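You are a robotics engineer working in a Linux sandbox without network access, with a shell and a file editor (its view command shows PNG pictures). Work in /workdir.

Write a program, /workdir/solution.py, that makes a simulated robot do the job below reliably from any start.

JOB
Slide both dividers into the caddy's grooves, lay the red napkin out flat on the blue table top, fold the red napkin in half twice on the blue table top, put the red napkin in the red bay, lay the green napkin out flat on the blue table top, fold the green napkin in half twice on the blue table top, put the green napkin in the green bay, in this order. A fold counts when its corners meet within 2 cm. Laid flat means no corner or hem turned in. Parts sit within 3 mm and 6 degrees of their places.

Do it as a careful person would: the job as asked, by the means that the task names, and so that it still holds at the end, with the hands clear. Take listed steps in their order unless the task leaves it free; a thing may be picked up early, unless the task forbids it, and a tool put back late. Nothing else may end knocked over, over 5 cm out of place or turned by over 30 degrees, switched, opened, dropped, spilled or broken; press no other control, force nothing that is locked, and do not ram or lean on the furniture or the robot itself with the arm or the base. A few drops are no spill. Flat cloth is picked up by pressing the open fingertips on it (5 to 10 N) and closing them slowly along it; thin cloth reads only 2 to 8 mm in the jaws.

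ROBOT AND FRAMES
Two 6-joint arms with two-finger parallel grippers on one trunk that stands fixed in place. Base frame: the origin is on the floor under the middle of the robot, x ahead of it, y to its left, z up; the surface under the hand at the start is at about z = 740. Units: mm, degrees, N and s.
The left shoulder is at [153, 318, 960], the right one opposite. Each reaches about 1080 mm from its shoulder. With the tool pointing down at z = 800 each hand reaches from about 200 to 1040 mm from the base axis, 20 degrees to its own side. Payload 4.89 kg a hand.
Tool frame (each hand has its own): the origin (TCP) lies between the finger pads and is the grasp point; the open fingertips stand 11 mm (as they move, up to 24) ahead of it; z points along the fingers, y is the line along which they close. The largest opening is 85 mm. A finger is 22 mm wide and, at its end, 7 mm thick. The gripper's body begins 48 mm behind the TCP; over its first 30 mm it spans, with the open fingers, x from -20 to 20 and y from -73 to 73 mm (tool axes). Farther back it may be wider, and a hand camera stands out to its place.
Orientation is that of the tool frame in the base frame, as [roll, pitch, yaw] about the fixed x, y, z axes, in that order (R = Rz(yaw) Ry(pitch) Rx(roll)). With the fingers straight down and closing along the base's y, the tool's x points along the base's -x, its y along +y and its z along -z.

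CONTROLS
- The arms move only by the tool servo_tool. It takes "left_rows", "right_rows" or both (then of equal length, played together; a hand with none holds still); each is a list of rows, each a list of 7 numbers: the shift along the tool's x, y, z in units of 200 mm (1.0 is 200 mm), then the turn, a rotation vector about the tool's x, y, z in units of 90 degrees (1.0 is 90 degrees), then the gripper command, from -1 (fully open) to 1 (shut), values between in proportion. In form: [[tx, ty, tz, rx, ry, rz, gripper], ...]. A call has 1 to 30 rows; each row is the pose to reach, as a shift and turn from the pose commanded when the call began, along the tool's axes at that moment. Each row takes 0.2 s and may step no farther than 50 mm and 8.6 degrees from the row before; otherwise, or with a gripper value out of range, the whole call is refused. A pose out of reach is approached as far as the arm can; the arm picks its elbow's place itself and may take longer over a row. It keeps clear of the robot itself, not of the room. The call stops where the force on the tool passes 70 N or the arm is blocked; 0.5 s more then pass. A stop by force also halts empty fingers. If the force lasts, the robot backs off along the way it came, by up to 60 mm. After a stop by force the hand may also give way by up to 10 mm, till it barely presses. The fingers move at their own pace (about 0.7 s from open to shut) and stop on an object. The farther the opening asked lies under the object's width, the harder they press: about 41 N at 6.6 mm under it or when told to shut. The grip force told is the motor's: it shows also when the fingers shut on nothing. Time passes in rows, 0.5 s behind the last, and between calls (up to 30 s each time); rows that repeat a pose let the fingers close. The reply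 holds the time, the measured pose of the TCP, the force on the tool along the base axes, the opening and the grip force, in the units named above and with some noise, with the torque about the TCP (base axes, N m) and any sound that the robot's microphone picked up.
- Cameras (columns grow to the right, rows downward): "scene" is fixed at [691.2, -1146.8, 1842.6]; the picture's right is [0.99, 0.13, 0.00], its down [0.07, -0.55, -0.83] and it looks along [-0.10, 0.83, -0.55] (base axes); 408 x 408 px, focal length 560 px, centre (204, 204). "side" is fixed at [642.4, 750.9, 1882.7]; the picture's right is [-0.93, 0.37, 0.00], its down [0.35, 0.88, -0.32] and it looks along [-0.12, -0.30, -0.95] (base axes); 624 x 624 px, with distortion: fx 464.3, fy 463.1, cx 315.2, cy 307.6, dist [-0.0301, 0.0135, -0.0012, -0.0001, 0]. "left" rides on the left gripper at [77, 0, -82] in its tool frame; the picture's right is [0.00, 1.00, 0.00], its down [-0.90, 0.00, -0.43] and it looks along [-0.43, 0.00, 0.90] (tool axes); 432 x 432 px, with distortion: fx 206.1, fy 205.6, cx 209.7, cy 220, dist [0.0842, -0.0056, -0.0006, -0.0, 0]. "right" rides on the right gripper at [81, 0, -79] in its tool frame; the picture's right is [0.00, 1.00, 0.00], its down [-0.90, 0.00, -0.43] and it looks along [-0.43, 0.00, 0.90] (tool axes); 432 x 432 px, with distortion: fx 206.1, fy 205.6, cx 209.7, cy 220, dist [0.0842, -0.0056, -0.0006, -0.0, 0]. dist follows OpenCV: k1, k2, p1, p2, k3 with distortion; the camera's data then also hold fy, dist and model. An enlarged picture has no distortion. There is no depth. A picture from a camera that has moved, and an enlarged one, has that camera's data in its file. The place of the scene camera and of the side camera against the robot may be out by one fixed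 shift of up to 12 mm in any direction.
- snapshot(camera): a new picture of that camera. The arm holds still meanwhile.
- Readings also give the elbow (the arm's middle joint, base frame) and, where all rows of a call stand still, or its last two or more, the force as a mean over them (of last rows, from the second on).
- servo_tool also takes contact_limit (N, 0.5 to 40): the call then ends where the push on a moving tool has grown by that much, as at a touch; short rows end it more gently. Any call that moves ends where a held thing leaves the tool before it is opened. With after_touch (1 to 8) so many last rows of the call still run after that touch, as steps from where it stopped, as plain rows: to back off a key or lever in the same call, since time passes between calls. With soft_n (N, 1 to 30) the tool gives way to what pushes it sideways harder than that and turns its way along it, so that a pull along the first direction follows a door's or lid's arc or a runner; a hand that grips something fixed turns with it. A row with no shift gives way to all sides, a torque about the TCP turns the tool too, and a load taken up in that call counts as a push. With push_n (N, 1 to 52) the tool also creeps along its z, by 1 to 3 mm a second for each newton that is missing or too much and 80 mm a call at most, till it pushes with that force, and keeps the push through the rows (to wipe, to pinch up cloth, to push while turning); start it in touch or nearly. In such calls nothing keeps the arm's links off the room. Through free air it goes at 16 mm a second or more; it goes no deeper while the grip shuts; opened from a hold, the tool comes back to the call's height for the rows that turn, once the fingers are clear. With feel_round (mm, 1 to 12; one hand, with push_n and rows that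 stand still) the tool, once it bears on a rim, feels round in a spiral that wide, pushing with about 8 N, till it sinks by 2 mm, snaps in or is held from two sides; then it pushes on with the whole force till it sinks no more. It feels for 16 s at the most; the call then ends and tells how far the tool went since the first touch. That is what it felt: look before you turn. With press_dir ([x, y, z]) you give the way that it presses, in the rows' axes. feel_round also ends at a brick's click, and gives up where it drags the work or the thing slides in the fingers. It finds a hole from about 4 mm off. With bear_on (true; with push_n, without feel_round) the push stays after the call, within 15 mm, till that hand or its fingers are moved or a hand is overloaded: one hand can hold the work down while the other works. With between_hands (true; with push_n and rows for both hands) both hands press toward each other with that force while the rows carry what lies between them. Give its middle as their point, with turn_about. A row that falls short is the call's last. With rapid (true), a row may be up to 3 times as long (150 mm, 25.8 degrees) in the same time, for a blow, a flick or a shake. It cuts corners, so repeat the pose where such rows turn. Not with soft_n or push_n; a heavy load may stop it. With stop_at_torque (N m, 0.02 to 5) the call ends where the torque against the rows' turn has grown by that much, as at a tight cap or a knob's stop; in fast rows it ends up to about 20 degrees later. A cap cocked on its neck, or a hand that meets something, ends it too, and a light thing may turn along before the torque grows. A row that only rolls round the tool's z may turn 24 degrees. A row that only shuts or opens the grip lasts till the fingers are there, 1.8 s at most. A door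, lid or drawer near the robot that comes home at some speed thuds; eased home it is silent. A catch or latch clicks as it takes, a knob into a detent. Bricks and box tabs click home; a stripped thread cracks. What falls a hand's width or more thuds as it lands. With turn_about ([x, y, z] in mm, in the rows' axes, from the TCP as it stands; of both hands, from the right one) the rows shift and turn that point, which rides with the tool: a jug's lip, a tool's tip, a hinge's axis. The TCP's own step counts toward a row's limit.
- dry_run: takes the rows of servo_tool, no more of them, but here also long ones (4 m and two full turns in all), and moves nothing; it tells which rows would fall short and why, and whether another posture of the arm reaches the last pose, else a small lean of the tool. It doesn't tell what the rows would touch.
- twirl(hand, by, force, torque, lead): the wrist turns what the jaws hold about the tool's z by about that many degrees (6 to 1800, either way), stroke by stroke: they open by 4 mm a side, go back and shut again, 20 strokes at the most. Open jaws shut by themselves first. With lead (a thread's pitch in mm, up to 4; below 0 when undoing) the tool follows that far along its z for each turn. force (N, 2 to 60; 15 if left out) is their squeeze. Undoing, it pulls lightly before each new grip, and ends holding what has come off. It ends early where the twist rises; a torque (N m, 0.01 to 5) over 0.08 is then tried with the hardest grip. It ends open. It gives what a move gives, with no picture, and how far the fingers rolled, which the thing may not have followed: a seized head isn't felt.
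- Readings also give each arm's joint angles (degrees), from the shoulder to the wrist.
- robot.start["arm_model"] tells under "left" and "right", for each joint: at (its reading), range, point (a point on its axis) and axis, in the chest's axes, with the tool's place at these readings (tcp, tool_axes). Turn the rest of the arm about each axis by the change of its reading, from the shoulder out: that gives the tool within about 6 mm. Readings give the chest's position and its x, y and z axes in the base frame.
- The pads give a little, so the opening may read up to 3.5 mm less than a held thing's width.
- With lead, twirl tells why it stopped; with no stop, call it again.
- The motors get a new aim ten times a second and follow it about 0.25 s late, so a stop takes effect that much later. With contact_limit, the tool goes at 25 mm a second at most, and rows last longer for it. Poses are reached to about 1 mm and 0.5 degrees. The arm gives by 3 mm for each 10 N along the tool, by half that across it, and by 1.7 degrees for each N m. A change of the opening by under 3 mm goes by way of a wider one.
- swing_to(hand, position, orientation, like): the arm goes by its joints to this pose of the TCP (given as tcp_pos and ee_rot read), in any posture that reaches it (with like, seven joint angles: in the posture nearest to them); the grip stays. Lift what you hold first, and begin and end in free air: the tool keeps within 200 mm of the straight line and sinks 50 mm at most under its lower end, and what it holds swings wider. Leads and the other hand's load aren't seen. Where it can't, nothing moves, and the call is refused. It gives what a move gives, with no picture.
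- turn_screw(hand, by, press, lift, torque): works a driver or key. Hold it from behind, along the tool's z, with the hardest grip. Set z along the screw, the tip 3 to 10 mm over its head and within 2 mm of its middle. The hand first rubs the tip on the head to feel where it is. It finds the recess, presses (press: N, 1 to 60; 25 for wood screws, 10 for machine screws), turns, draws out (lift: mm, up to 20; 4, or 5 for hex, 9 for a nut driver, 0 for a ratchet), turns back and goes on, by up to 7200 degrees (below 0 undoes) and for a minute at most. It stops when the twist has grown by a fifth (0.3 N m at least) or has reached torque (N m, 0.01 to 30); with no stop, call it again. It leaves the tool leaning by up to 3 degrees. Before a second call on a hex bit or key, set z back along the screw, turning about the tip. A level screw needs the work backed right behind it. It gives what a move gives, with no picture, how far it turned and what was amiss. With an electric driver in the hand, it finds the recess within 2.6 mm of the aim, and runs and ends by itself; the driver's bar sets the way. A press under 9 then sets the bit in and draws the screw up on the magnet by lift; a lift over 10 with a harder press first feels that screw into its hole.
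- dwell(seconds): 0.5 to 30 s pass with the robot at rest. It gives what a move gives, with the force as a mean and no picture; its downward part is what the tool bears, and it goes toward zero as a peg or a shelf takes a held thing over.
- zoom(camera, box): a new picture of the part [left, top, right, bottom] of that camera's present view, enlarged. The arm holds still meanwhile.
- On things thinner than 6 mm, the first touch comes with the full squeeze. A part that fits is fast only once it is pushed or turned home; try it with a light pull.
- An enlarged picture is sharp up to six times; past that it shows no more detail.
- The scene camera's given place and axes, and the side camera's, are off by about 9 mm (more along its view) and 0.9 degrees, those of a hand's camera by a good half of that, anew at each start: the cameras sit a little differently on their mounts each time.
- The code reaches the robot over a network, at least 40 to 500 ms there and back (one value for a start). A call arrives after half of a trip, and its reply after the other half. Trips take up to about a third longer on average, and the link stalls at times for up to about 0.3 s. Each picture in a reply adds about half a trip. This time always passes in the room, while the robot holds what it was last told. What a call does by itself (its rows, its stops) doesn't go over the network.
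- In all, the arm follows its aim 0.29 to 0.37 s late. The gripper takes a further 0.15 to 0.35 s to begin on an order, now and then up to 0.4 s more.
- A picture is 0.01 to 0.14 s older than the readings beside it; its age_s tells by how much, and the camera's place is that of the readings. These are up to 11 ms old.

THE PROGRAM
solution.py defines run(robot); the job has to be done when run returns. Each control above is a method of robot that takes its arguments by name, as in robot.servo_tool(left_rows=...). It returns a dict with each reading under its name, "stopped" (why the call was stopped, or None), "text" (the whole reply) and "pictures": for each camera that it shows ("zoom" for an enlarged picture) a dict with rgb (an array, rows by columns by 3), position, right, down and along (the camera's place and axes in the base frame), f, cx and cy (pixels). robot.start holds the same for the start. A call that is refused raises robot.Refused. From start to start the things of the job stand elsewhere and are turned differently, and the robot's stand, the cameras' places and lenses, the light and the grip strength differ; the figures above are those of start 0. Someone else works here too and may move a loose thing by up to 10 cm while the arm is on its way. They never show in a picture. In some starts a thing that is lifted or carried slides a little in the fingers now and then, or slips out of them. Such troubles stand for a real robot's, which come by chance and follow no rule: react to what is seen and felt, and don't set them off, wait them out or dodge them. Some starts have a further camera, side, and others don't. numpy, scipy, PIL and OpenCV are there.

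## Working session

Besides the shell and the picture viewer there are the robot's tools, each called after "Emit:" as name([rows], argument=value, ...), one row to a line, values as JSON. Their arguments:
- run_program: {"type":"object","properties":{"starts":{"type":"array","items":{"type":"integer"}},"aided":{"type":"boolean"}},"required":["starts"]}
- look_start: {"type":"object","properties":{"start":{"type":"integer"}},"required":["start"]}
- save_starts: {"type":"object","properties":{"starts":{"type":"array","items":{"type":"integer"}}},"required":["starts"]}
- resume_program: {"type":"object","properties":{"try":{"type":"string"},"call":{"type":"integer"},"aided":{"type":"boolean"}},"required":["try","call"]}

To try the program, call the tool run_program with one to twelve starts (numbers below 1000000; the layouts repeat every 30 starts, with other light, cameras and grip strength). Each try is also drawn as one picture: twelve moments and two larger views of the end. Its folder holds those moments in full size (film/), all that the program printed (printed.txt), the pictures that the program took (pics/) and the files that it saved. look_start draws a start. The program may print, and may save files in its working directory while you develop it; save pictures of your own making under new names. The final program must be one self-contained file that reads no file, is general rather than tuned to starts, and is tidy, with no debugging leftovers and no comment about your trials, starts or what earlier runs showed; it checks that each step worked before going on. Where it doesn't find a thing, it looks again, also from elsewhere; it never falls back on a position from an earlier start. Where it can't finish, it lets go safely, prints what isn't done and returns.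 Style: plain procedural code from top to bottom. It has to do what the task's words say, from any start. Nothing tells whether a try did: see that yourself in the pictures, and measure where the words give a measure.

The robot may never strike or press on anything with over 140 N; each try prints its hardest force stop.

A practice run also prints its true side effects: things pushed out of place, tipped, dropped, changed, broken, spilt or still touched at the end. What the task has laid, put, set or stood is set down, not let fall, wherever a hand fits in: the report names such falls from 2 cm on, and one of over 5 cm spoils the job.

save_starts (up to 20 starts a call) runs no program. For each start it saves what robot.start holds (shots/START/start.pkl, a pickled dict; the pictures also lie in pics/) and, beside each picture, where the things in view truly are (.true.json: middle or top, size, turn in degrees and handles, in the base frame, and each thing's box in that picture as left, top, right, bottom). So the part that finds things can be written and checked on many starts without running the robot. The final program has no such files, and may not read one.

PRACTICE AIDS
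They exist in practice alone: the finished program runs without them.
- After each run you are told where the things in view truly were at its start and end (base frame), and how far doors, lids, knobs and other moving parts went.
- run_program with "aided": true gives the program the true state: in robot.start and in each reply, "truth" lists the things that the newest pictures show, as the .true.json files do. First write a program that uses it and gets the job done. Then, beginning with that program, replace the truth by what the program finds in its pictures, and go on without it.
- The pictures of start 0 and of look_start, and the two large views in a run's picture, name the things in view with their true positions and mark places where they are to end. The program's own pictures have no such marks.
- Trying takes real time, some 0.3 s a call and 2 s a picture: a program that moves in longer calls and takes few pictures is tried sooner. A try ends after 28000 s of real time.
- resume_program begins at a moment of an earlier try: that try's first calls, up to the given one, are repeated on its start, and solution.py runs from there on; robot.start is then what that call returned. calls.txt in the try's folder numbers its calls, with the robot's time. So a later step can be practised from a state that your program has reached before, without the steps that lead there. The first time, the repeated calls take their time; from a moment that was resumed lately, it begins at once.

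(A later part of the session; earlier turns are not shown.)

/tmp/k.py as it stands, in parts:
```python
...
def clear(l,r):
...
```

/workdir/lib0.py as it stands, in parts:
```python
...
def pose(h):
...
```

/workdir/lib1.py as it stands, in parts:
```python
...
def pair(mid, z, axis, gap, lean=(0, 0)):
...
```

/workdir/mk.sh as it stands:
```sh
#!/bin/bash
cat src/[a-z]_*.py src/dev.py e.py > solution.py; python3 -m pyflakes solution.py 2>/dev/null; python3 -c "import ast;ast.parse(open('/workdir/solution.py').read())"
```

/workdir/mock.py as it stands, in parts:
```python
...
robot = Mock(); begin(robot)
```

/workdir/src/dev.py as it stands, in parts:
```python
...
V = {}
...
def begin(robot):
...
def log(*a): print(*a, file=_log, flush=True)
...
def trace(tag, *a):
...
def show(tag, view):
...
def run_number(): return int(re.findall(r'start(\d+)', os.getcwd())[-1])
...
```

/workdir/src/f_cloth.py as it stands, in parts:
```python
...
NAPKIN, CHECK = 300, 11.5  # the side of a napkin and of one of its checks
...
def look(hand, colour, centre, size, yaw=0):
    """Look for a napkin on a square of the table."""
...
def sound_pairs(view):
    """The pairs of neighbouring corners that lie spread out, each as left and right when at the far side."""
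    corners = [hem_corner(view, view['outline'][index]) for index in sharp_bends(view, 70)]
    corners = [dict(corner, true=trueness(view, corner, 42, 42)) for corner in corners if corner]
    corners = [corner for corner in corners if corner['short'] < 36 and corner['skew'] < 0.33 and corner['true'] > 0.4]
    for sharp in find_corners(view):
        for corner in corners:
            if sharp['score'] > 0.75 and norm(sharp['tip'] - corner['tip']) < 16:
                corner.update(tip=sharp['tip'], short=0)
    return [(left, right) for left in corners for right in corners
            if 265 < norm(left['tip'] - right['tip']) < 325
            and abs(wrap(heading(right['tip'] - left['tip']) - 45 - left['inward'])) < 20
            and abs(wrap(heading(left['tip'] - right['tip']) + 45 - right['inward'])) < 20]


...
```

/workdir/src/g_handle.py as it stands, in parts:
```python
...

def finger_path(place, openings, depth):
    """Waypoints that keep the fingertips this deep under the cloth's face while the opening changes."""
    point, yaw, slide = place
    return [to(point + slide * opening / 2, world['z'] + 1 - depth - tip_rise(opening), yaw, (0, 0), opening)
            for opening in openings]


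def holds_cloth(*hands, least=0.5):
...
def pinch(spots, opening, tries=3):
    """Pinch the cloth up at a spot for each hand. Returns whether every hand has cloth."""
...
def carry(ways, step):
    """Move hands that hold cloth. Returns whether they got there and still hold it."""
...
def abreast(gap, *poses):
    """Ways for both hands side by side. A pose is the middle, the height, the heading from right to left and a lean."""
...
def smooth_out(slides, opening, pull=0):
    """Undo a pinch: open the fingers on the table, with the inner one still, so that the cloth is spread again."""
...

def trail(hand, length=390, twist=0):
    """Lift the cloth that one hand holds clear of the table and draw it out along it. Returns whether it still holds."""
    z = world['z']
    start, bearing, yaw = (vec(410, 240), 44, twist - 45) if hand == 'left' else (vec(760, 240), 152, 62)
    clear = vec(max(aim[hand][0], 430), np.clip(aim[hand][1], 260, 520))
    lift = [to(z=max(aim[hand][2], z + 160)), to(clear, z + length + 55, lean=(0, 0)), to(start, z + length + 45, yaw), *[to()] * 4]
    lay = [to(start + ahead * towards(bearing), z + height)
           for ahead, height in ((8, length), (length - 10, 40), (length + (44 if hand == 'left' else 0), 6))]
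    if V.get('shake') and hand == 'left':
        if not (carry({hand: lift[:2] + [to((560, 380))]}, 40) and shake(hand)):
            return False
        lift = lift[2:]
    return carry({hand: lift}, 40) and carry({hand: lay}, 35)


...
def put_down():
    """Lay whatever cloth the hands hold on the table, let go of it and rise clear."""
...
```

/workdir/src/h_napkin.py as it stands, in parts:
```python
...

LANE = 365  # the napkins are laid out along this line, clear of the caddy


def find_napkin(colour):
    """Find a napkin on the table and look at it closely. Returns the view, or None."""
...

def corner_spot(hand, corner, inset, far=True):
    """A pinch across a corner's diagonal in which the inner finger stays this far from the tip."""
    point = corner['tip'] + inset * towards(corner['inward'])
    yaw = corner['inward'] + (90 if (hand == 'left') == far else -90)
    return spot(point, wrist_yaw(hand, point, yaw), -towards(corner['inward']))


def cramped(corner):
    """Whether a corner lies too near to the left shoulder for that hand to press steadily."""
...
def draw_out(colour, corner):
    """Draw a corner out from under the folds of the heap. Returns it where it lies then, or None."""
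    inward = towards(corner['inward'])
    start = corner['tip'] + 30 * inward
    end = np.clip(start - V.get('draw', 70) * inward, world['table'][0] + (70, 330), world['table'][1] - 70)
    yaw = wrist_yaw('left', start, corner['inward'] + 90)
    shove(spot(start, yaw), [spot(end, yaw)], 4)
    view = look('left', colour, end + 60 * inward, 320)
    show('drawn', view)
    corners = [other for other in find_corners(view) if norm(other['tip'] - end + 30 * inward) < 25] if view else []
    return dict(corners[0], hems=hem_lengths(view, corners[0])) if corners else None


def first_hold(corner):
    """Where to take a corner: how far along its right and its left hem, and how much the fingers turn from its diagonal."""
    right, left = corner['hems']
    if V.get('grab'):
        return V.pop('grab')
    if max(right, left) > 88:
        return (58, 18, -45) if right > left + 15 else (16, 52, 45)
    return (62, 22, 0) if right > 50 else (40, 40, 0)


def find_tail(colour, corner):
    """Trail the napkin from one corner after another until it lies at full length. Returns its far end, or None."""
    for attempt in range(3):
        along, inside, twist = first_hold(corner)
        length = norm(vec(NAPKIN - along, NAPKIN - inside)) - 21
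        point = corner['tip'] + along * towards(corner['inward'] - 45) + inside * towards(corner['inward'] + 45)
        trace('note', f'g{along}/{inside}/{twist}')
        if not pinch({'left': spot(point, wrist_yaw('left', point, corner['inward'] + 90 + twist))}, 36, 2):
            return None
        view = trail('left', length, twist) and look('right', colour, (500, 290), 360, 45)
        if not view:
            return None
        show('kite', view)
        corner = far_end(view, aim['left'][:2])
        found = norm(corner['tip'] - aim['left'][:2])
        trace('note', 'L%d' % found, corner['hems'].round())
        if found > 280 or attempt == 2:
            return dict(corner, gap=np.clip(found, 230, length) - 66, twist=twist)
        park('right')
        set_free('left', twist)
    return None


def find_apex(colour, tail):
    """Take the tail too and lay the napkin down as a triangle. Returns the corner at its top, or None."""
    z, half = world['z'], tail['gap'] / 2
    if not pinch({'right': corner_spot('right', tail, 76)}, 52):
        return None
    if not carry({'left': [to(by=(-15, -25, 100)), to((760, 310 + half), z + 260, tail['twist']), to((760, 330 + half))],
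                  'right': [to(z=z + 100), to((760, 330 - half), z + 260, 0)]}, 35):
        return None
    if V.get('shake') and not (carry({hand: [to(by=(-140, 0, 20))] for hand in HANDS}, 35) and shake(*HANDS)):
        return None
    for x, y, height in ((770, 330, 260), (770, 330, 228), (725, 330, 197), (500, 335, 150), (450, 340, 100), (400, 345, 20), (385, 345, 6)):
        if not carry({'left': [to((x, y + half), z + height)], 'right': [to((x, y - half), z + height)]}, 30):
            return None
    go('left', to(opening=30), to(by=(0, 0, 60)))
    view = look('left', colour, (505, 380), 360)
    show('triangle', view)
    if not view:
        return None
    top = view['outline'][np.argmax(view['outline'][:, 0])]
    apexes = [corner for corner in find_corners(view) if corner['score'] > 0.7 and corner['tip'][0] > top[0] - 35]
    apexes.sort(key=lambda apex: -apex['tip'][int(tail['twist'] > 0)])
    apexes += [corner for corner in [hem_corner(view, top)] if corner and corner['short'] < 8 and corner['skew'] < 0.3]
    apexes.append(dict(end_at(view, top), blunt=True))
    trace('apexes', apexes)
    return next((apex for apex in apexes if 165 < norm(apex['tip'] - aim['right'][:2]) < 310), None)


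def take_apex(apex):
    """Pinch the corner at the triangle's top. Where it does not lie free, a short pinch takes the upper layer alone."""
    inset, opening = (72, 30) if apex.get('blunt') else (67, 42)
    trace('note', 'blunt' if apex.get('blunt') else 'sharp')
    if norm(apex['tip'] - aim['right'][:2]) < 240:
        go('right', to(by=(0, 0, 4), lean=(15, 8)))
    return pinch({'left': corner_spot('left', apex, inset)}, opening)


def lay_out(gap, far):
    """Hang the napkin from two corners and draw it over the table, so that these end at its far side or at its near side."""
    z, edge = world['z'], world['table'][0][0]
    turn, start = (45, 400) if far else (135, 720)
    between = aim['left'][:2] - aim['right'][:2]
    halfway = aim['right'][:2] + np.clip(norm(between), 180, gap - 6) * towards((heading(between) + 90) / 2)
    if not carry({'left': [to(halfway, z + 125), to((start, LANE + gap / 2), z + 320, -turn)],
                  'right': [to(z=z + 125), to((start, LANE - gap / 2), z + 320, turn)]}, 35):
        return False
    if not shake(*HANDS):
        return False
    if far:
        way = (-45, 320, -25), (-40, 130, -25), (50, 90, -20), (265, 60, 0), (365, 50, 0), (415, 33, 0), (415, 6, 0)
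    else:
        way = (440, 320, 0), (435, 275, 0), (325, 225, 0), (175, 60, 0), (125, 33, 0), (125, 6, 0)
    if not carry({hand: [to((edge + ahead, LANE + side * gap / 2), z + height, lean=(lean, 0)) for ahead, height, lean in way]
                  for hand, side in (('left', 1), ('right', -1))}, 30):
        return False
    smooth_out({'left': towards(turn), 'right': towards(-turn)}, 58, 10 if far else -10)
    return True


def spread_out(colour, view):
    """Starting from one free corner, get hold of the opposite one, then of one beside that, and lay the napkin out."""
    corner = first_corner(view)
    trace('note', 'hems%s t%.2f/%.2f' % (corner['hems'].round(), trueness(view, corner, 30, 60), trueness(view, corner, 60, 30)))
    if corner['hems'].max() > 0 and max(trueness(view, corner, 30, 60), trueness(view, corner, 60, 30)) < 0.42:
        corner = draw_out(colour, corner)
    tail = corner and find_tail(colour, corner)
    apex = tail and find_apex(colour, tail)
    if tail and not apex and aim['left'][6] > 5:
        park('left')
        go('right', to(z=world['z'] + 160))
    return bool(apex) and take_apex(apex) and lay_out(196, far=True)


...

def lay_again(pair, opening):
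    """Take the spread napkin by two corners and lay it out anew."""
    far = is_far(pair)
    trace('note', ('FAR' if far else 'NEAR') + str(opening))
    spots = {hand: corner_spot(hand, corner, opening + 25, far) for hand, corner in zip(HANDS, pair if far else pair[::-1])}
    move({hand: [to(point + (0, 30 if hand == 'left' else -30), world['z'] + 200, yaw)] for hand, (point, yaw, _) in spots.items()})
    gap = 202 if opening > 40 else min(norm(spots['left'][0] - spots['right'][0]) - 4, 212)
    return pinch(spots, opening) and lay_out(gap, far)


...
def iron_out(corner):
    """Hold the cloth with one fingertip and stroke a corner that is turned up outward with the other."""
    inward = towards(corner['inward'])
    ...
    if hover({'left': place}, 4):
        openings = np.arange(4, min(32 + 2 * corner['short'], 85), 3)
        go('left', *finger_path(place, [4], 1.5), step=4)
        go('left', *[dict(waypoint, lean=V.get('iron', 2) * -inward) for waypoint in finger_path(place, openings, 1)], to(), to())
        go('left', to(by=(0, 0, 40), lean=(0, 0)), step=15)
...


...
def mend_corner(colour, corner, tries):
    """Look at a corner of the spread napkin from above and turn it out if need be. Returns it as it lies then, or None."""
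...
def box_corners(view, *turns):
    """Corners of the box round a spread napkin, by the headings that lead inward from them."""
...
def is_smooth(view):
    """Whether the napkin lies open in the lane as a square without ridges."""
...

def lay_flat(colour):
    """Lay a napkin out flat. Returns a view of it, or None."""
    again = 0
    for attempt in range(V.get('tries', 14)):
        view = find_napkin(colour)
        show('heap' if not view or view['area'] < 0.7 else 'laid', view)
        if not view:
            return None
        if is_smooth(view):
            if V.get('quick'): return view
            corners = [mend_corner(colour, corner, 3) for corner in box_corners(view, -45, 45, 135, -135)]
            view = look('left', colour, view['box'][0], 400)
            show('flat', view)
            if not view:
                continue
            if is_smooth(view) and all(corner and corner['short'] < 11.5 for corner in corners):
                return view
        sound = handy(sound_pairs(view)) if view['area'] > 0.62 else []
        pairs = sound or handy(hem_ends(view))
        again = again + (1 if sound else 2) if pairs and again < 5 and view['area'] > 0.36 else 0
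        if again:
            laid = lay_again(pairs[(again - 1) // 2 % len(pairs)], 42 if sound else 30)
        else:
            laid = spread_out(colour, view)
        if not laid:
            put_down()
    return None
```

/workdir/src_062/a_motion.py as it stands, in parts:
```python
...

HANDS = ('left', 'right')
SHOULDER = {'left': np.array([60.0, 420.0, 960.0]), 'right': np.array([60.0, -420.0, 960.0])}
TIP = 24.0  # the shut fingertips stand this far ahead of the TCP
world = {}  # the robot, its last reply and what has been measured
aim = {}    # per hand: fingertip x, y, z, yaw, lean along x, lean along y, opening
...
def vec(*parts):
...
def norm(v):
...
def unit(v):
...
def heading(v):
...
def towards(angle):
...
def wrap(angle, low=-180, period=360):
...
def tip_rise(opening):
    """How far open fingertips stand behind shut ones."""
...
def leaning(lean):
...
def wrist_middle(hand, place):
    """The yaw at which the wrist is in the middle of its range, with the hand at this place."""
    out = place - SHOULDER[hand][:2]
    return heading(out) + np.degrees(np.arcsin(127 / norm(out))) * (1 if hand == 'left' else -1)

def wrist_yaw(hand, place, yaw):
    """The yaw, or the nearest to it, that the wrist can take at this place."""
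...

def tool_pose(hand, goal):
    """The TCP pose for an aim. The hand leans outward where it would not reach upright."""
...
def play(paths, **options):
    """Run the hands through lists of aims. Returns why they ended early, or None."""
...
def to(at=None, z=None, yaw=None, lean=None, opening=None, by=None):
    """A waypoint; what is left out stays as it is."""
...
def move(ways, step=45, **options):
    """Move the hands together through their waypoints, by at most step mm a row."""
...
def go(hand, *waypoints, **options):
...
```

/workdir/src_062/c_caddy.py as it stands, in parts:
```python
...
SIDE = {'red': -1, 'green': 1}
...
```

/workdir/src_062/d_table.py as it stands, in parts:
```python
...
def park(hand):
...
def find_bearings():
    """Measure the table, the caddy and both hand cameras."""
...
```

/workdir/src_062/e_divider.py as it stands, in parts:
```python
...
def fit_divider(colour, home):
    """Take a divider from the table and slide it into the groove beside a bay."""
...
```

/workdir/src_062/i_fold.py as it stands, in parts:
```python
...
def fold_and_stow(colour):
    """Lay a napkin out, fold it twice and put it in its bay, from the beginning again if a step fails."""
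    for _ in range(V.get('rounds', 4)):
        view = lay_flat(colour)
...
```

```bash
cd /workdir; cp -r src src_064; cp e.py e064.py; cat > /tmp/ed.py <<'EOF'
import re
def sub(f, a, b, n=1):
    s = open('/workdir/src/' + f).read(); assert s.count(a) >= 1, (f, a); open('/workdir/src/' + f, 'w').write(s.replace(a, b) if n == 0 else s.replace(a, b, n))
def fn(f, name, new):
    s = open('/workdir/src/' + f).read(); m = re.search(r'^def %s\(.*?(?=^\S|\Z)' % name, s, re.S | re.M); assert m, name
    open('/workdir/src/' + f, 'w').write(s[:m.start()] + (new.strip('\n') + '\n\n\n' if new else '') + s[m.end():])
EOF
cat > /tmp/e1.py <<'EOF'
exec(open('/tmp/ed.py').read())
fn('a_motion.py', 'tool_pose', '''
def lean_needed(hand, place):
    """How far the hand has to lean outward to reach this place."""
    tilts = np.radians(np.arange(0, 35, 0.25))
    ahead = np.sqrt(norm(place[:2] - SHOULDER[hand][:2]) ** 2 - 127 ** 2) - 266 * np.sin(tilts) - 100 * np.cos(tilts)
    above = place[2] + 266 * np.cos(tilts) - 100 * np.sin(tilts) - SHOULDER[hand][2]
    return np.degrees(tilts[np.argmax(vec(np.hypot(ahead, above)[:-1], 0) < 810)])


def tool_pose(hand, goal):
    """The TCP pose for an aim. The hand leans outward where it would not reach upright."""
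    out, need = unit(goal[:2] - SHOULDER[hand][:2]), lean_needed(hand, goal)
    lean = goal[4:6] + (out * max(0, need - goal[4:6] @ out) if need else 0)
    yaw = np.clip(goal[3], *(wrist_middle(hand, goal[:2]) + vec(-166, 166)))
    axes = (leaning(lean) * Rotation.from_euler('z', yaw, degrees=True)).as_matrix() * [-1, 1, -1]
    return goal[:3] - axes[:, 2] * TIP, axes
''')
sub('a_motion.py', "HANDS = ('left', 'right')\n", "HANDS = {'left': 1, 'right': -1}  # with the sign of y on each hand's side\n")
sub('a_motion.py', "* (1 if hand == 'left' else -1)", "* HANDS[hand]", 0)
fn('f_cloth.py', 'hem_ends', '')
sub('f_cloth.py', "corner.update(tip=sharp['tip'], short=0)", "corner.update(tip=sharp['tip'], short=0, sharp=True)")
fn('g_handle.py', 'spot', '''
def spot(point, yaw, slide=(0, 0), lean=(0, 0)):
    """Where a pinch ends. With slide, one finger stays at the point and the other opens that way."""
    return dict(point=vec(point), yaw=yaw, slide=vec(slide), lean=vec(lean))
''')
fn('g_handle.py', 'finger_path', '''
def finger_path(place, openings, depth):
    """Waypoints that keep the fingertips this deep under the cloth's face while the opening changes."""
    z = world['z'] + 1 - depth + 11 * np.sin(np.radians(norm(place['lean'])))
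    return [to(place['point'] + place['slide'] * opening / 2, z - tip_rise(opening), place['yaw'], place['lean'], opening)
            for opening in openings]
''')
fn('g_handle.py', 'shake', '''
def shake(hand):
    """Shake the folds out of cloth that hangs from a hand. Returns whether it still holds."""
    play({hand: [aim[hand] + vec(70 * side, np.zeros(6)) for side in (1, -1) * 4 + (0,) * 10]}, rapid=True)
    return holds_cloth(hand)
''')
sub('g_handle.py', "def trail(hand, length=390, twist=0):", "def trail(hand, length=390, twist=0, shaken=False):")
sub('g_handle.py', "    if V.get('shake') and hand == 'left':", "    if shaken:")
sub('g_handle.py', "for hand, side in (('left', 1), ('right', -1))}", "for hand, side in HANDS.items()}")
fn('h_napkin.py', 'corner_spot', '''
def corner_spot(hand, corner, inset, yaw):
    """A pinch across a corner's diagonal in which the inner finger stays this far from the tip."""
    point = corner['tip'] + inset * towards(corner['inward'])
    along = towards(yaw) @ unit(point - SHOULDER[hand][:2])
    lean = lean_needed(hand, vec(point, world['z'] + 10)) / max(abs(along), 0.01) * np.sign(along) * towards(yaw)
    return spot(point + np.clip(0.5 * lean, -6, 6), wrist_yaw(hand, point, yaw), -towards(corner['inward']), lean)
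''')
sub('h_napkin.py', "V.get('draw', 70)", "70")
sub('h_napkin.py', "    if V.get('grab'):\n        return V.pop('grab')\n", "")
sub('h_napkin.py', "def find_tail(colour, corner):", "def find_tail(colour, corner, shaken):")
sub('h_napkin.py', "trail('left', length, twist) and", "trail('left', length, twist, shaken or attempt > 0) and")
sub('h_napkin.py', "corner_spot('right', tail, 76)", "corner_spot('right', tail, 76, tail['inward'] - 90)")
sub('h_napkin.py', "corner_spot('left', apex, inset)", "corner_spot('left', apex, inset, apex['inward'] + 90)")
sub('h_napkin.py', """    if V.get('shake') and not (carry({hand: [to(by=(-140, 0, 20))] for hand in HANDS}, 35) and shake(*HANDS)):
        return None
""", "")
fn('h_napkin.py', 'lay_out', '''
def hang_up(gap, x, turn):
    """Lift two corners and bring them side by side. The fingers end turned by this angle, away from each other."""
    between = aim['left'][:2] - aim['right'][:2]
    swing = wrap(90 - heading(between))
    pivot = 'left' if turn > 90 and swing > 0 else 'right'
    between = np.clip(norm(between), min(180, gap - 6), gap - 6) * towards(90 - swing / 2)
    ways = {}
    for hand, side in HANDS.items():
        yaw = wrap(-side * turn, aim[hand][3] + swing - 90, 180)
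        ways[hand] = [to(aim[pivot][:2] + side * between * (hand != pivot), world['z'] + 125, aim[hand][3] + swing / 2 * (turn > 90)),
                      to((x, LANE + side * gap / 2), world['z'] + 320, yaw, (0, 0))]
    return carry(ways, 35)


def lay_out(gap, far):
    """Hang the napkin from two corners and draw it over the table, so that these end at its far side or at its near side."""
    if far:
        turn, start = 45, 400
        way = (-45, 320, -25), (-40, 130, -25), (50, 90, -20), (265, 60, 0), (365, 50, 0), (415, 33, 0)
    else:
        turn, start = 135, 720
        way = (440, 320, 0), (435, 275, 0), (325, 225, 0), (175, 60, 0), (125, 33, 0)
    z, edge = world['z'], world['table'][0][0]
    outward = {hand: towards(side * turn) for hand, side in HANDS.items()}
    drag = abreast(gap, *[((edge + ahead, LANE), height) for ahead, height, _ in way])
    drag = {hand: [to((edge + ahead, LANE + side * gap / 2), z + height, lean=(lean, 0)) for ahead, height, lean in way]
            for hand, side in HANDS.items()}
    # The hands draw inward as they land, so that the tips that hang from the fingers fall outward.
    land = {hand: [to(), to(by=vec(-24 * out, -25)), to(), to(by=vec(24 * out, -3))] for hand, out in outward.items()}
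    if not (hang_up(gap, start, turn) and carry(drag, 30) and carry(land, 12)):
        return False
    smooth_out(outward, 58, 10 if far else -10)
    return True
'''.replace("    drag = abreast(gap, *[((edge + ahead, LANE), height) for ahead, height, _ in way])\n", ""))
sub('h_napkin.py', "def spread_out(colour, view):", "def spread_out(colour, view, shaken):")
sub('h_napkin.py', "find_tail(colour, corner)\n    apex", "find_tail(colour, corner, shaken)\n    apex")
fn('h_napkin.py', 'is_far', '')
fn('h_napkin.py', 'handy', '''
def hold_of(pair):
    """How the hands take a pair of corners, with a figure for how awkward that is."""
    hem = pair[0]['tip'] - pair[1]['tip']
    far = abs(wrap(heading(hem) - 90)) < 55
    swing = wrap(90 - heading(hem if far else -hem))
    corners, spots = dict(zip(HANDS, pair if far else pair[::-1])), {}
    for hand, corner in corners.items():
        yaw = wrap(corner['inward'] + 90, -HANDS[hand] * (45 if far else 135) - swing - 90, 180)
        if abs(yaw - wrist_middle(hand, corner['tip'])) > 166:
            yaw -= 180 * np.sign(yaw)
        spots[hand] = corner_spot(hand, corner, 67, yaw)
    lean = max(norm(place['lean']) for place in spots.values())
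    flaws = sum(corner['short'] / 15 + 0.4 * ('sharp' not in corner) + 3 * max(0, 0.7 - corner['true']) for corner in pair)
    awkward = flaws + abs(norm(hem) - NAPKIN) / 20 + abs(swing) / 200 + lean / 40 + 0.5 * cramped(corners['left']) + 0.2 * far
    return dict(spots=spots, far=far, swing=swing, gap=min(norm(hem) - 92, 202), awkward=awkward, possible=lean < 26 and abs(swing) < 112)
''')
fn('h_napkin.py', 'lay_again', '''
def lay_again(hold):
    """Take the spread napkin by two corners and lay it out anew."""
    trace('note', '%s%d/%.1f/lean%d' % ('FAR' if hold['far'] else 'NEAR', hold['swing'], hold['awkward'], norm(hold['spots']['right']['lean'])))
    move({hand: [to(place['point'] + (0, 30 * HANDS[hand]), world['z'] + 200, place['yaw'])] for hand, place in hold['spots'].items()})
    return pinch(hold['spots'], 42) and lay_out(hold['gap'], hold['far'])
''')
sub('h_napkin.py', "V.get('iron', 2)", "2")
fn('h_napkin.py', 'lay_flat', '''
def lay_flat(colour):
    """Lay a napkin out flat. Returns a view of it, or None."""
    again = 0
    for attempt in range(20):
        view = find_napkin(colour)
        show('heap' if not view or view['area'] < 0.7 else 'laid', view)
        if not view:
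            return None
        if is_smooth(view) and not V.get('force'):
            corners = [mend_corner(colour, corner, 3) for corner in box_corners(view, -45, 45, 135, -135)]
            view = look('left', colour, view['box'][0], 400)
            show('flat', view)
            if not view:
                continue
            if is_smooth(view) and all(corner and corner['short'] < 11.5 for corner in corners):
                return view
        if world['reply']['clock'] > PATIENCE:
            break
        holds = [hold for hold in map(hold_of, sound_pairs(view)) if hold['possible'] and view['area'] > 0.58]
        if holds and V.get('force'): want = V.pop('force'); holds = [h for h in holds if abs(h['swing'] - want) < 30] or holds
        again = again + 1 if holds and again < 4 else 0
        if again:
            laid = lay_again(min(holds, key=lambda hold: hold['awkward']))
        else:
            laid = spread_out(colour, view, attempt > 0)
        if not laid:
            put_down()
    return None
''')
sub('h_napkin.py', "clear of the caddy\n", "clear of the caddy\nPATIENCE = 2000  # after so many seconds no new attempt at a napkin is begun\n")
sub('i_fold.py', "V.get('rounds', 4)", "4")
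EOF
python /tmp/e1.py; grep -n "V\.\|V\[" src/[a-i]_*.py; grep -n "HANDS" src/[a-i]_*.py; cat src/e_divider.py | sed -n 1,290p
```

```text
src/h_napkin.py:303:        if is_smooth(view) and not V.get('force'):
src/h_napkin.py:314:        if holds and V.get('force'): want = V.pop('force'); holds = [h for h in holds if abs(h['swing'] - want) < 30] or holds
src/a_motion.py:6:HANDS = {'left': 1, 'right': -1}  # with the sign of y on each hand's side
src/a_motion.py:68:    return heading(out) + np.degrees(np.arcsin(127 / norm(out))) * HANDS[hand]
src/a_motion.py:101:    wound = (joints[6] - joints[0]) * HANDS[hand]
src/g_handle.py:94:                   for middle, height, axis, *lean in poses] for hand, side in HANDS.items()}
src/g_handle.py:131:    holding = [hand for hand in HANDS if aim[hand][6] < 5 and holds_cloth(hand, least=0.3)]
src/g_handle.py:135:        go_all(HANDS, to(z=world['z'] + 340), to(by=(140, 0, 0), lean=(0, 0)), step=30)
src/g_handle.py:136:    for hand in HANDS:
src/h_napkin.py:135:    for hand, side in HANDS.items():
src/h_napkin.py:151:    outward = {hand: towards(side * turn) for hand, side in HANDS.items()}
src/h_napkin.py:153:            for hand, side in HANDS.items()}
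src/h_napkin.py:181:    corners, spots = dict(zip(HANDS, pair if far else pair[::-1])), {}
src/h_napkin.py:183:        yaw = wrap(corner['inward'] + 90, -HANDS[hand] * (45 if far else 135) - swing - 90, 180)
src/h_napkin.py:196:    move({hand: [to(place['point'] + (0, 30 * HANDS[hand]), world['z'] + 200, place['yaw'])] for hand, place in hold['spots'].items()})
src/i_fold.py:22:    go_all(HANDS, to(opening=20, by=(0, 0, 4)), to(), to(by=(8, 0, 3)), to(by=(25, 0, 2)), to(by=(5, 0, 50)), step=8)
# ---------------------------------------------------------------- the dividers

LENGTH, THICK, TALL = 198, 10, 52
GRIP_DEPTH = 26  # of the fingertips under a divider's top


def wood_view(picture, low, high, step, lying=False):
    """A top view at the height of a divider's upper face, with how much each place looks like wood on the table."""
    view = top_view(picture, low, high, world['z'] + (THICK if lying else TALL), step)
    usable = view['seen'] & (cv2.remap(caddy_pixels(picture, 2), view['pixels'], None, cv2.INTER_NEAREST) == 0)
    usable &= on_table(on_plane(picture, view['pixels'], world['z']), 6)
    if lying:
        dyed = ndimage.binary_opening(abs(felt_colour(view['rgb'], 'red')) > 0.3, np.ones((int(1 + 4 / step),) * 2)) & usable
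        usable &= ~ndimage.maximum_filter(dyed, int(30 / step))
    wood = np.clip((warmth(view) - 0.05) / (0.19 if lying else 0.27), 0, 1) * usable
    return dict(view, wood=wood.astype(np.float32), usable=usable * 1.0, width=TALL if lying else THICK)


def spot_dividers(view, least=0.7):
    """Rough places of the dividers on the table, as x, y, heading."""
    half = int(LENGTH / 2 / view['step']) + 6
    offsets = np.dstack(np.mgrid[-half:half + 1, -half:half + 1]) * view['step']
    headings = np.arange(-180, 0, 2.0)
    scores = []
    for angle in headings:
        beside = abs(offsets @ towards(angle)) < LENGTH / 2
        aside = abs(offsets @ towards(angle + 90)) - view['width'] / 2
        core, flanks = beside & (aside < -1.5), beside & (aside > 17) & (aside < 25)
        kernel = core / core.sum() - 0.4 * flanks / flanks.sum()
        scores.append(cv2.filter2D(view['wood'], -1, kernel.astype(np.float32), borderType=cv2.BORDER_CONSTANT))
    best, turn = np.max(scores, 0), np.argmax(scores, 0)
    bars = []
    while best.max() > least and len(bars) < 3:
        index = np.unravel_index(np.argmax(best), best.shape)
        bars.append(vec(view['places'][index], wrap(headings[turn[index]], -160, 180)))
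        offset = view['places'] - bars[-1][:2]
        best[(abs(cross(towards(bars[-1][2]), offset)) < 25) & (norm(offset) < 120)] = 0
    return bars


def bar_score(view, bar, rim):
    """How well the outline of a divider's upper face at x, y, heading parts wood from table."""
    along, across = towards(bar[2]) * LENGTH / 2, towards(bar[2] + 90) * view['width'] / 2
    steps, score = np.linspace(-1, 1, 41)[:, None], 0
    for out, run in ((along, across * 0.6), (-along, across * 0.6), (across, along * 0.96), (-across, along * 0.96)):
        edge, depths = bar[:2] + out + steps * run, np.linspace(0.2, 1, 4)[:, None, None] * rim * unit(out)
        contrast = sample(view, view['wood'], edge - depths * min(1, 8 / rim)) - sample(view, view['wood'], edge + depths)
        score += (contrast * sample(view, view['usable'], edge + unit(out) * (rim + 2))).mean()
    return score / 4


def aim_at_divider(bar):
    """Hover over a divider and measure it until the hand is right above it. Returns its place and whether it lies."""
    for _ in range(5):
        go('left', to(bar[:2], world['z'] + 220, bar[2], (0, 0), 85))
        picture = photo('left', square(bar[:2], 250, world['z'] + TALL))
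        for lying, least in ((True, 0.8), (False, 0.7)):
            bars = spot_dividers(wood_view(picture, bar[:2] - 150, bar[:2] + 150, 2.0, lying), least)
            bars = [other for other in bars if norm(other[:2] - bar[:2]) < (35 if lying else 130)]
            if bars:
                break
        else:
            return None, False
        found = min(bars, key=lambda other: norm(other[:2] - bar[:2]))
        found[2] = wrap(found[2], bar[2] - 90, 180)
        view = wood_view(picture, found[:2] - 125, found[:2] + 125, 0.5, lying)
        for rim in (12, 5, 2.5):
            simplex = found + np.vstack([np.zeros(3), np.diag([1, 1, 0.4])]) * rim / 2
            found = optimize.minimize(lambda guess: -bar_score(view, guess, rim), found, method='Nelder-Mead',
                                      options=dict(initial_simplex=simplex, xatol=0.03, fatol=1e-4)).x
        if norm(found[:2] - bar[:2]) < 3 and abs(found[2] - bar[2]) < 2:
            return found, lying
        bar = vec(found[:2], wrap(found[2], -160, 180))
    return None, False


def holds(hand, width):
    return abs(reading(hand, 'gripper_width') - width) < 4


def grasp_divider(bar):
    """Grip the standing divider at its middle and lift it. Returns its middle along the hand's heading, or None."""
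    top = world['z'] + TALL
    go('left', to(bar[:2], top + 12, bar[2], opening=32))
    if not go('left', to(z=top - GRIP_DEPTH), step=5, contact_limit=8):
        settle('left', within=0.7)
        go('left', to(opening=0), to(), to())
        offset = (bar[:2] - measured_pose('left')[0][:2]) @ towards(bar[2])
        if holds('left', THICK) and not go('left', to(z=top + TALL + 14 - GRIP_DEPTH), step=25):
            return offset
    let_go('left')
    return None


def let_go(hand):
    """Open a hand round a divider and rise clear."""
    go(hand, to(opening=32), to(), to(), to(z=max(aim[hand][2], world['z'] + 150)))


def set_divider_down(hand, place, yaw):
    """Stand the held divider on the table."""
    go(hand, to(z=max(aim[hand][2], world['z'] + 2 * TALL + 14 - GRIP_DEPTH)), step=15)
    go(hand, to(place, yaw=yaw, lean=(0, 0)), to(z=world['z'] + TALL - GRIP_DEPTH + 25), step=30)
    if holds(hand, THICK):
        go(hand, to(z=world['z'] + TALL - GRIP_DEPTH - 12), step=4, contact_limit=12)
    let_go(hand)


def stand_up(bar, place):
    """Take a divider that lies on its side, pass it to the right hand and stand it at a place on the table."""
    go('left', to(bar[:2] - 45 * towards(bar[2]), world['z'] + 25, bar[2], opening=75))
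    settle('left', within=0.7)
    if not go('left', to(z=world['z'] + 1.5 - tip_rise(TALL)), step=5, contact_limit=8):
        go('left', to(opening=0), to(), to())
    if holds('left', TALL):
        go('left', to(z=world['z'] + 90), to((430, 280), world['z'] + 130, 0, (0, -45)), step=25)
    if holds('left', TALL):
        slant = np.sqrt(0.5)
        grip = aim['left'][:3] + (75, 7 * slant, 7 * slant)
        ready = grip + 70 * vec(0, -slant, slant)
        go('right', to(ready[:2] - (0, 120), ready[2] + 100, 180, (0, 45), 40), to(ready[:2], ready[2]))
        if holds('left', TALL) and not go('right', to(grip[:2], grip[2]), step=5, contact_limit=8):
            go('right', to(opening=0), to(), to())
        if holds('right', THICK):
            go('left', to(opening=80), to(), to(), to(by=(0, 70, 70)), to(by=(0, 150, 60), lean=(0, 0)))
            set_divider_down('right', place - (0, 30), 90)
        else:
            go('right', to(opening=40), to(), to(ready[:2], ready[2]))
        park('right')
    if holds('left', TALL):
        go('left', to(bar[:2] - 45 * towards(bar[2]), world['z'] + 90, bar[2], (0, 0)), to(z=world['z'] + 25), step=25)
        go('left', to(z=world['z'] - 5), step=4, contact_limit=6)
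    go('left', to(opening=80), to(), to(), to(z=max(aim['left'][2], world['z'] + 150)))


def groove(colour):
    """The middle of the groove beside a bay and the hand's heading along it."""
    caddy = world['caddy']
    return vec(caddy[:2] + towards(caddy[3]) * SIDE[colour] * GROOVE, wrap(caddy[3] - 90, -160, 180))


def slide_in(colour, offset):
    """Lower the held divider into a groove, feeling for it. Returns whether it went in."""
    seated = world['caddy'][2] + TALL - GRIP_DEPTH
    place = groove(colour)
    middle = place[:2] - offset * towards(place[2])
    if go('left', to(middle, seated + TALL + 14, place[2]), step=30):
        return False
    caddy = measure_caddy('left')
    trace('held check', caddy)
    if caddy is not None and caddy_shift(caddy) > 12:
        return False
    go('left', to(z=seated + WALL + 6), step=25)
    settle('left')
    free = vec(reading('left', 'ft_torque')[:2])
    stopped = go('left', to(z=seated + WALL - 7), step=3, contact_limit=4)
    twist = norm(vec(reading('left', 'ft_torque')[:2]) - free)
    trace('probe', bool(stopped), twist, reading('left', 'force'), aim['left'][2] - seated)
    if not holds('left', THICK):
        return False
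    if stopped or twist > 0.12:
        spiral = [to(middle + 1.3 * turn * towards(360 * turn)) for turn in np.linspace(0.25, 2, 15)]
        go('left', to(by=(0, 0, -1.5)), *spiral, to(middle))
    go('left', to(z=seated - 6), step=5, contact_limit=6)
    trace('down', aim['left'][2] - seated, reading('left', 'force'), reading('left', 'ft_torque'))
    return holds('left', THICK) and aim['left'][2] < seated + 11


def divider_sits(colour):
    """Press on the divider's top with the shut fingers; it must stand at the height of one that is home."""
    place, top = groove(colour), world['caddy'][2] + TALL
    home = False
    for shift in (0, 70, -70, 0):
        go('left', to(z=max(aim['left'][2], top + 45)), to(place[:2] + shift * towards(place[2]), top + 45, place[2], opening=0))
        go('left', to(z=top + (35 if shift else 20)))
        touched = go('left', to(z=top - 6), step=4, contact_limit=14 if shift else 8)
        trace('sits', colour, shift, bool(touched), aim['left'][2] - top)
        home = bool(touched) and not shift and abs(aim['left'][2] - top) < 2.5
        if home or not (touched or shift):
            break
    go('left', to(z=top + 120))
    return home


def caddy_view():
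    """A top view of the caddy and its surroundings at the height of its walls, with how bright the wood in it is."""
    caddy = world['caddy']
    go('left', to(z=max(aim['left'][2], caddy[2] + 150)), to(caddy[:2] + (0, 30), caddy[2] + 290, -90, (0, 0), 85))
    picture = photo('left')
    view = top_view(picture, caddy[:2] - (300, 170), caddy[:2] + 300, caddy[2] + WALL, 2.0)
    view['seen'] &= (view['pixels'][..., 1] < picture['fingers'] - 8) & on_table(view['places'], -20)
    wooden = (warmth(view) > 0.15) & (abs(felt_colour(view['rgb'], 'red')) < 0.25)
    view['wood'] = view['rgb'][..., 1] / np.median(view['rgb'][..., 1][view['seen']]) * wooden * view['seen']
    return view


def off_caddy(bar):
    """How far a divider is from the caddy."""
    return beyond_caddy(bar[:2] + np.outer(np.linspace(-0.5, 0.5, 21), LENGTH * towards(bar[2]))).min()


def dividers_on_table(picture):
    """Rough places of the dividers that lie or stand on the table."""
    lying = spot_dividers(wood_view(picture, *AREA, 3.0, True), 0.8)
    standing = [bar for bar in spot_dividers(wood_view(picture, *AREA, 3.0))
                if all(norm(bar[:2] - other[:2]) > 40 for other in lying)]
    return [bar for bar in lying + standing if off_caddy(bar) > 0]


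def stray_divider(home):
    """A divider that rests in or on the caddy but is not home. Returns its place and whether it lies."""
    view, empty = caddy_view(), world['empty caddy']
    before = ndimage.maximum_filter(empty['wood'] * (beyond_caddy(view['places']) < 10), 3)
    new = (view['wood'] > 1.1 * before) & empty['seen']
    for colour in home:
        offset = view['places'] - groove(colour)[:2]
        new &= (abs(cross(towards(groove(colour)[2]), offset)) > 10) | (norm(offset) > 105)
    wood = ndimage.binary_opening(new, np.ones((2, 2))).astype(np.float32)
    for lying in (True, False):
        for bar in spot_dividers(dict(view, wood=wood, width=TALL if lying else THICK), 0.55):
            if off_caddy(bar) < 20:
                return bar, lying
    return None, False


def free_spot(view):
    """Where a divider can be stood on the table, across the robot's front."""
    room = ndimage.distance_transform_edt(view['bare']) * view['step']
    return max((vec(x, y) for x in range(480, 610, 20) for y in (300, 325, 350)),
               key=lambda place: sample(view, room, place + np.outer(np.linspace(-100, 100, 9), (0, 1))).min())


def clear_stray(bar, lying, place):
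    """Feel for a stray divider's top, lift it off the caddy and set it down at a place on the table."""
    width, depth, floor = (TALL, 11, world['z'] + 1.5) if lying else (THICK, GRIP_DEPTH, world['z'] + 8)
    for shift in (0, -65, 65):
        point = bar[:2] + shift * towards(bar[2])
        go('left', to(z=max(aim['left'][2], world['z'] + 130)), to(point, world['z'] + 115, bar[2], (0, 0), 0))
        go('left', to(z=floor), step=4, contact_limit=3)
        top = aim['left'][2]
        trace('tap', top)
        if top < world['z'] + (THICK - 3 if lying else TALL - 3):
            continue
        go('left', to(z=world['z'] + 115), to(opening=width + 22), to(), to(z=top + 15))
        go('left', to(z=max(top - depth, floor) - tip_rise(width)), step=4, contact_limit=6)
        go('left', to(opening=0), to(), to())
        trace('stray', bar, lying, top, aim['left'][2], reading('left', 'gripper_width'))
        if holds('left', width) and not go('left', to(z=world['z'] + 115), step=6, contact_limit=12):
            go('left', to(place + (0, shift), yaw=-90), to(z=world['z'] + 75), step=30)
            if holds('left', width):
                go('left', to(z=world['z'] - tip_rise(width)), step=4, contact_limit=10)
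            go('left', to(opening=width + 22), to(), to(), to(z=world['z'] + 150))
            return
        go('left', to(opening=width + 22), to(), to())
    go('left', to(z=world['z'] + 130))


def fit_divider(colour, home):
    """Take a divider from the table and slide it into the groove beside a bay."""
    puzzled = False
    for attempt in range(12):
        view = survey(attempt) if check_caddy() else None
        trace('caddy', world['caddy'])
        if not view:
            continue
        bars = dividers_on_table(view['picture'])
        bar, lying = stray_divider(home) if puzzled or len(bars) + len(home) < 2 else (None, False)
        if bar is not None:
            clear_stray(bar, lying, free_spot(view))
            continue
        if not bars:
            continue
        bar, lying = aim_at_divider(min(bars, key=lambda other: other[0]))
        puzzled = bar is None
        trace('divider', bar, lying)
        if lying:
            stand_up(bar, free_spot(view))
            continue
        offset = None if bar is None else grasp_divider(bar)
        if offset is None:
            continue
        if not slide_in(colour, offset) and holds('left', THICK):
            set_divider_down('left', bar[:2], bar[2])
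            continue
        go('left', to(opening=24), to(), to())
        if off_caddy(vec(aim['left'][:2], aim['left'][3])) < -60 and divider_sits(colour):
            return True
    return False
```

```bash
cd /workdir; cat > e.py <<'EOF'
def run(robot):
    begin(robot); n = run_number(); V['wall'] = 3600
    ok = find_bearings(); trace('bearings', ok, world['caddy'], world['table'].tolist())
    try:
        home = []
        for c in SIDE:
            ok = fit_divider(c, home); trace('fitted', c, ok); home += [c] * ok
        V['force'] = (90, -90, 0, 0)[n % 4]
        for c in SIDE:
            V['colour'] = c; log('VARIANT', V)
            ok = fold_and_stow(c); trace('note', 'DONE' if ok else 'FAILED')
        park('left')
    except Timeout: print('cap')
EOF
./mk.sh; cat > /tmp/t3.py <<'EOF'
exec(open('/workdir/mock.py').read())
robot.ik=False
print(find_bearings(), robot.t); robot.ik=True
robot.bars=[]; robot.held=2; colour=V['colour']='red'
_sv=robot.servo_tool; D=[]
def sk(h):
    P,A=robot.pose[h]; pts=np.vstack([kin.fk(h,robot.q[h])[2],P]); return np.vstack([np.linspace(a,b,8) for a,b in zip(pts,pts[1:])])
def sv(left_rows=None,right_rows=None,**o):
    if left_rows and right_rows:
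        keep=dict(robot.pose); n=len(left_rows); q=dict(robot.q)
        for i in range(0,n,2):
            for h,rows in (('left',left_rows),('right',right_rows)):
                P0,A0=keep[h]; r=rows[i]; robot.pose[h]=P0+A0@np.array(r[:3])*200, A0@R.from_rotvec(np.array(r[3:6])*90,degrees=True).as_matrix()
                robot.q[h]=kin.ik(h,*robot.pose[h],robot.q[h])[0]
            D.append(norm(sk('left')[:,None]-sk('right')).min())
        robot.pose=keep; robot.q=q
    return _sv(left_rows,right_rows,**o)
robot.servo_tool=sv
for x,y,a in ((590,365,2),(620,355,20),(600,365,-20),(620,400,40)):
    robot.polys=[(x,y,a,303,303,colour)]; view=find_napkin(colour)
    for pair in sound_pairs(view):
        h=hold_of(pair); D.clear()
        print(a,'far' if h['far'] else 'near',round(h['swing']),round(h['awkward'],2),h['possible'],{k:(p['point'].round().tolist(),round(p['yaw']),p['lean'].round().tolist()) for k,p in h['spots'].items()},end=' ')
        if h['possible']:
            t=robot.t; ok=lay_again(h); print(ok,'d',round(min(D)),'t',round(robot.t-t),[round(aim[k][3]) for k in HANDS],end=''); park('right'); go('left',to((600,365),1080,0))
        print()
EOF
timeout 560 python /tmp/t3.py
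```

```text
True 55.900000000000006
2 near -2 0.69 True {'left': ([482.0, 466.0], 47, [0.0, 0.0]), 'right': ([489.0, 257.0], 137, [-0.0, 0.0])} True d 162 t 29 [45, 135]
2 near -92 0.79 True {'left': ([489.0, 257.0], -43, [0.0, -0.0]), 'right': ([700.0, 264.0], 48, [3.0, 3.0])} True d 162 t 29 [-135, -45]
2 far -2 1.0 True {'left': ([691.0, 473.0], -43, [0.0, -0.0]), 'right': ([700.0, 264.0], 48, [3.0, 3.0])} True d 172 t 31 [-45, 45]
2 near 88 1.46 True {'left': ([691.0, 473.0], -43, [0.0, -0.0]), 'right': ([487.0, 471.0], 47, [10.0, 11.0])} True d 162 t 30 [45, 135]
20 near -20 0.82 True {'left': ([486.0, 418.0], -115, [0.0, 0.0]), 'right': ([557.0, 221.0], 155, [0.0, -0.0])} True d 162 t 30 [-135, 135]
20 near -110 1.24 True {'left': ([557.0, 221.0], -25, [0.0, -0.0]), 'right': ([758.0, 298.0], 65, [8.0, 17.0])} True d 116 t 30 [-135, -45]
20 far -20 1.52 True {'left': ([683.0, 489.0], -25, [0.0, -0.0]), 'right': ([758.0, 298.0], 65, [8.0, 17.0])} True d 172 t 32 [-45, 45]
20 near 70 1.23 True {'left': ([683.0, 489.0], -25, [0.0, -0.0]), 'right': ([487.0, 420.0], 65, [2.0, 5.0])} True d 152 t 30 [45, 135]
-20 near 20 0.31 True {'left': ([538.0, 499.0], 25, [0.0, 0.0]), 'right': ([466.0, 303.0], 115, [-0.0, 0.0])} True d 162 t 29 [45, 135]
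-20 near -70 1.08 True {'left': ([466.0, 303.0], -65, [0.0, -0.0]), 'right': ([663.0, 231.0], 25, [0.0, 0.0])} True d 162 t 29 [-135, -45]
-20 far 20 1.01 True {'left': ([735.0, 427.0], -65, [0.0, -0.0]), 'right': ([663.0, 231.0], 25, [0.0, 0.0])} True d 172 t 31 [-45, 45]
-20 near 110 2.25 False {'left': ([735.0, 427.0], -65, [0.0, -0.0]), 'right': ([544.0, 505.0], 25, [34.0, 16.0])} 
40 near 50 1.01 True {'left': ([633.0, 547.0], -5, [0.0, -0.0]), 'right': ([473.0, 414.0], 85, [0.0, 3.0])} True d 157 t 29 [45, 135]
40 near -40 0.91 True {'left': ([473.0, 413.0], -95, [0.0, 0.0]), 'right': ([608.0, 252.0], 175, [0.0, -0.0])} True d 162 t 30 [-135, 135]
40 far 50 0.7 True {'left': ([769.0, 387.0], -95, [0.0, 0.0]), 'right': ([608.0, 252.0], -5, [0.0, -0.0])} True d 167 t 31 [-45, 45]
40 far -40 2.23 False {'left': ([633.0, 547.0], -5, [0.0, -0.0]), 'right': ([771.0, 393.0], 85, [4.0, 43.0])} 
```

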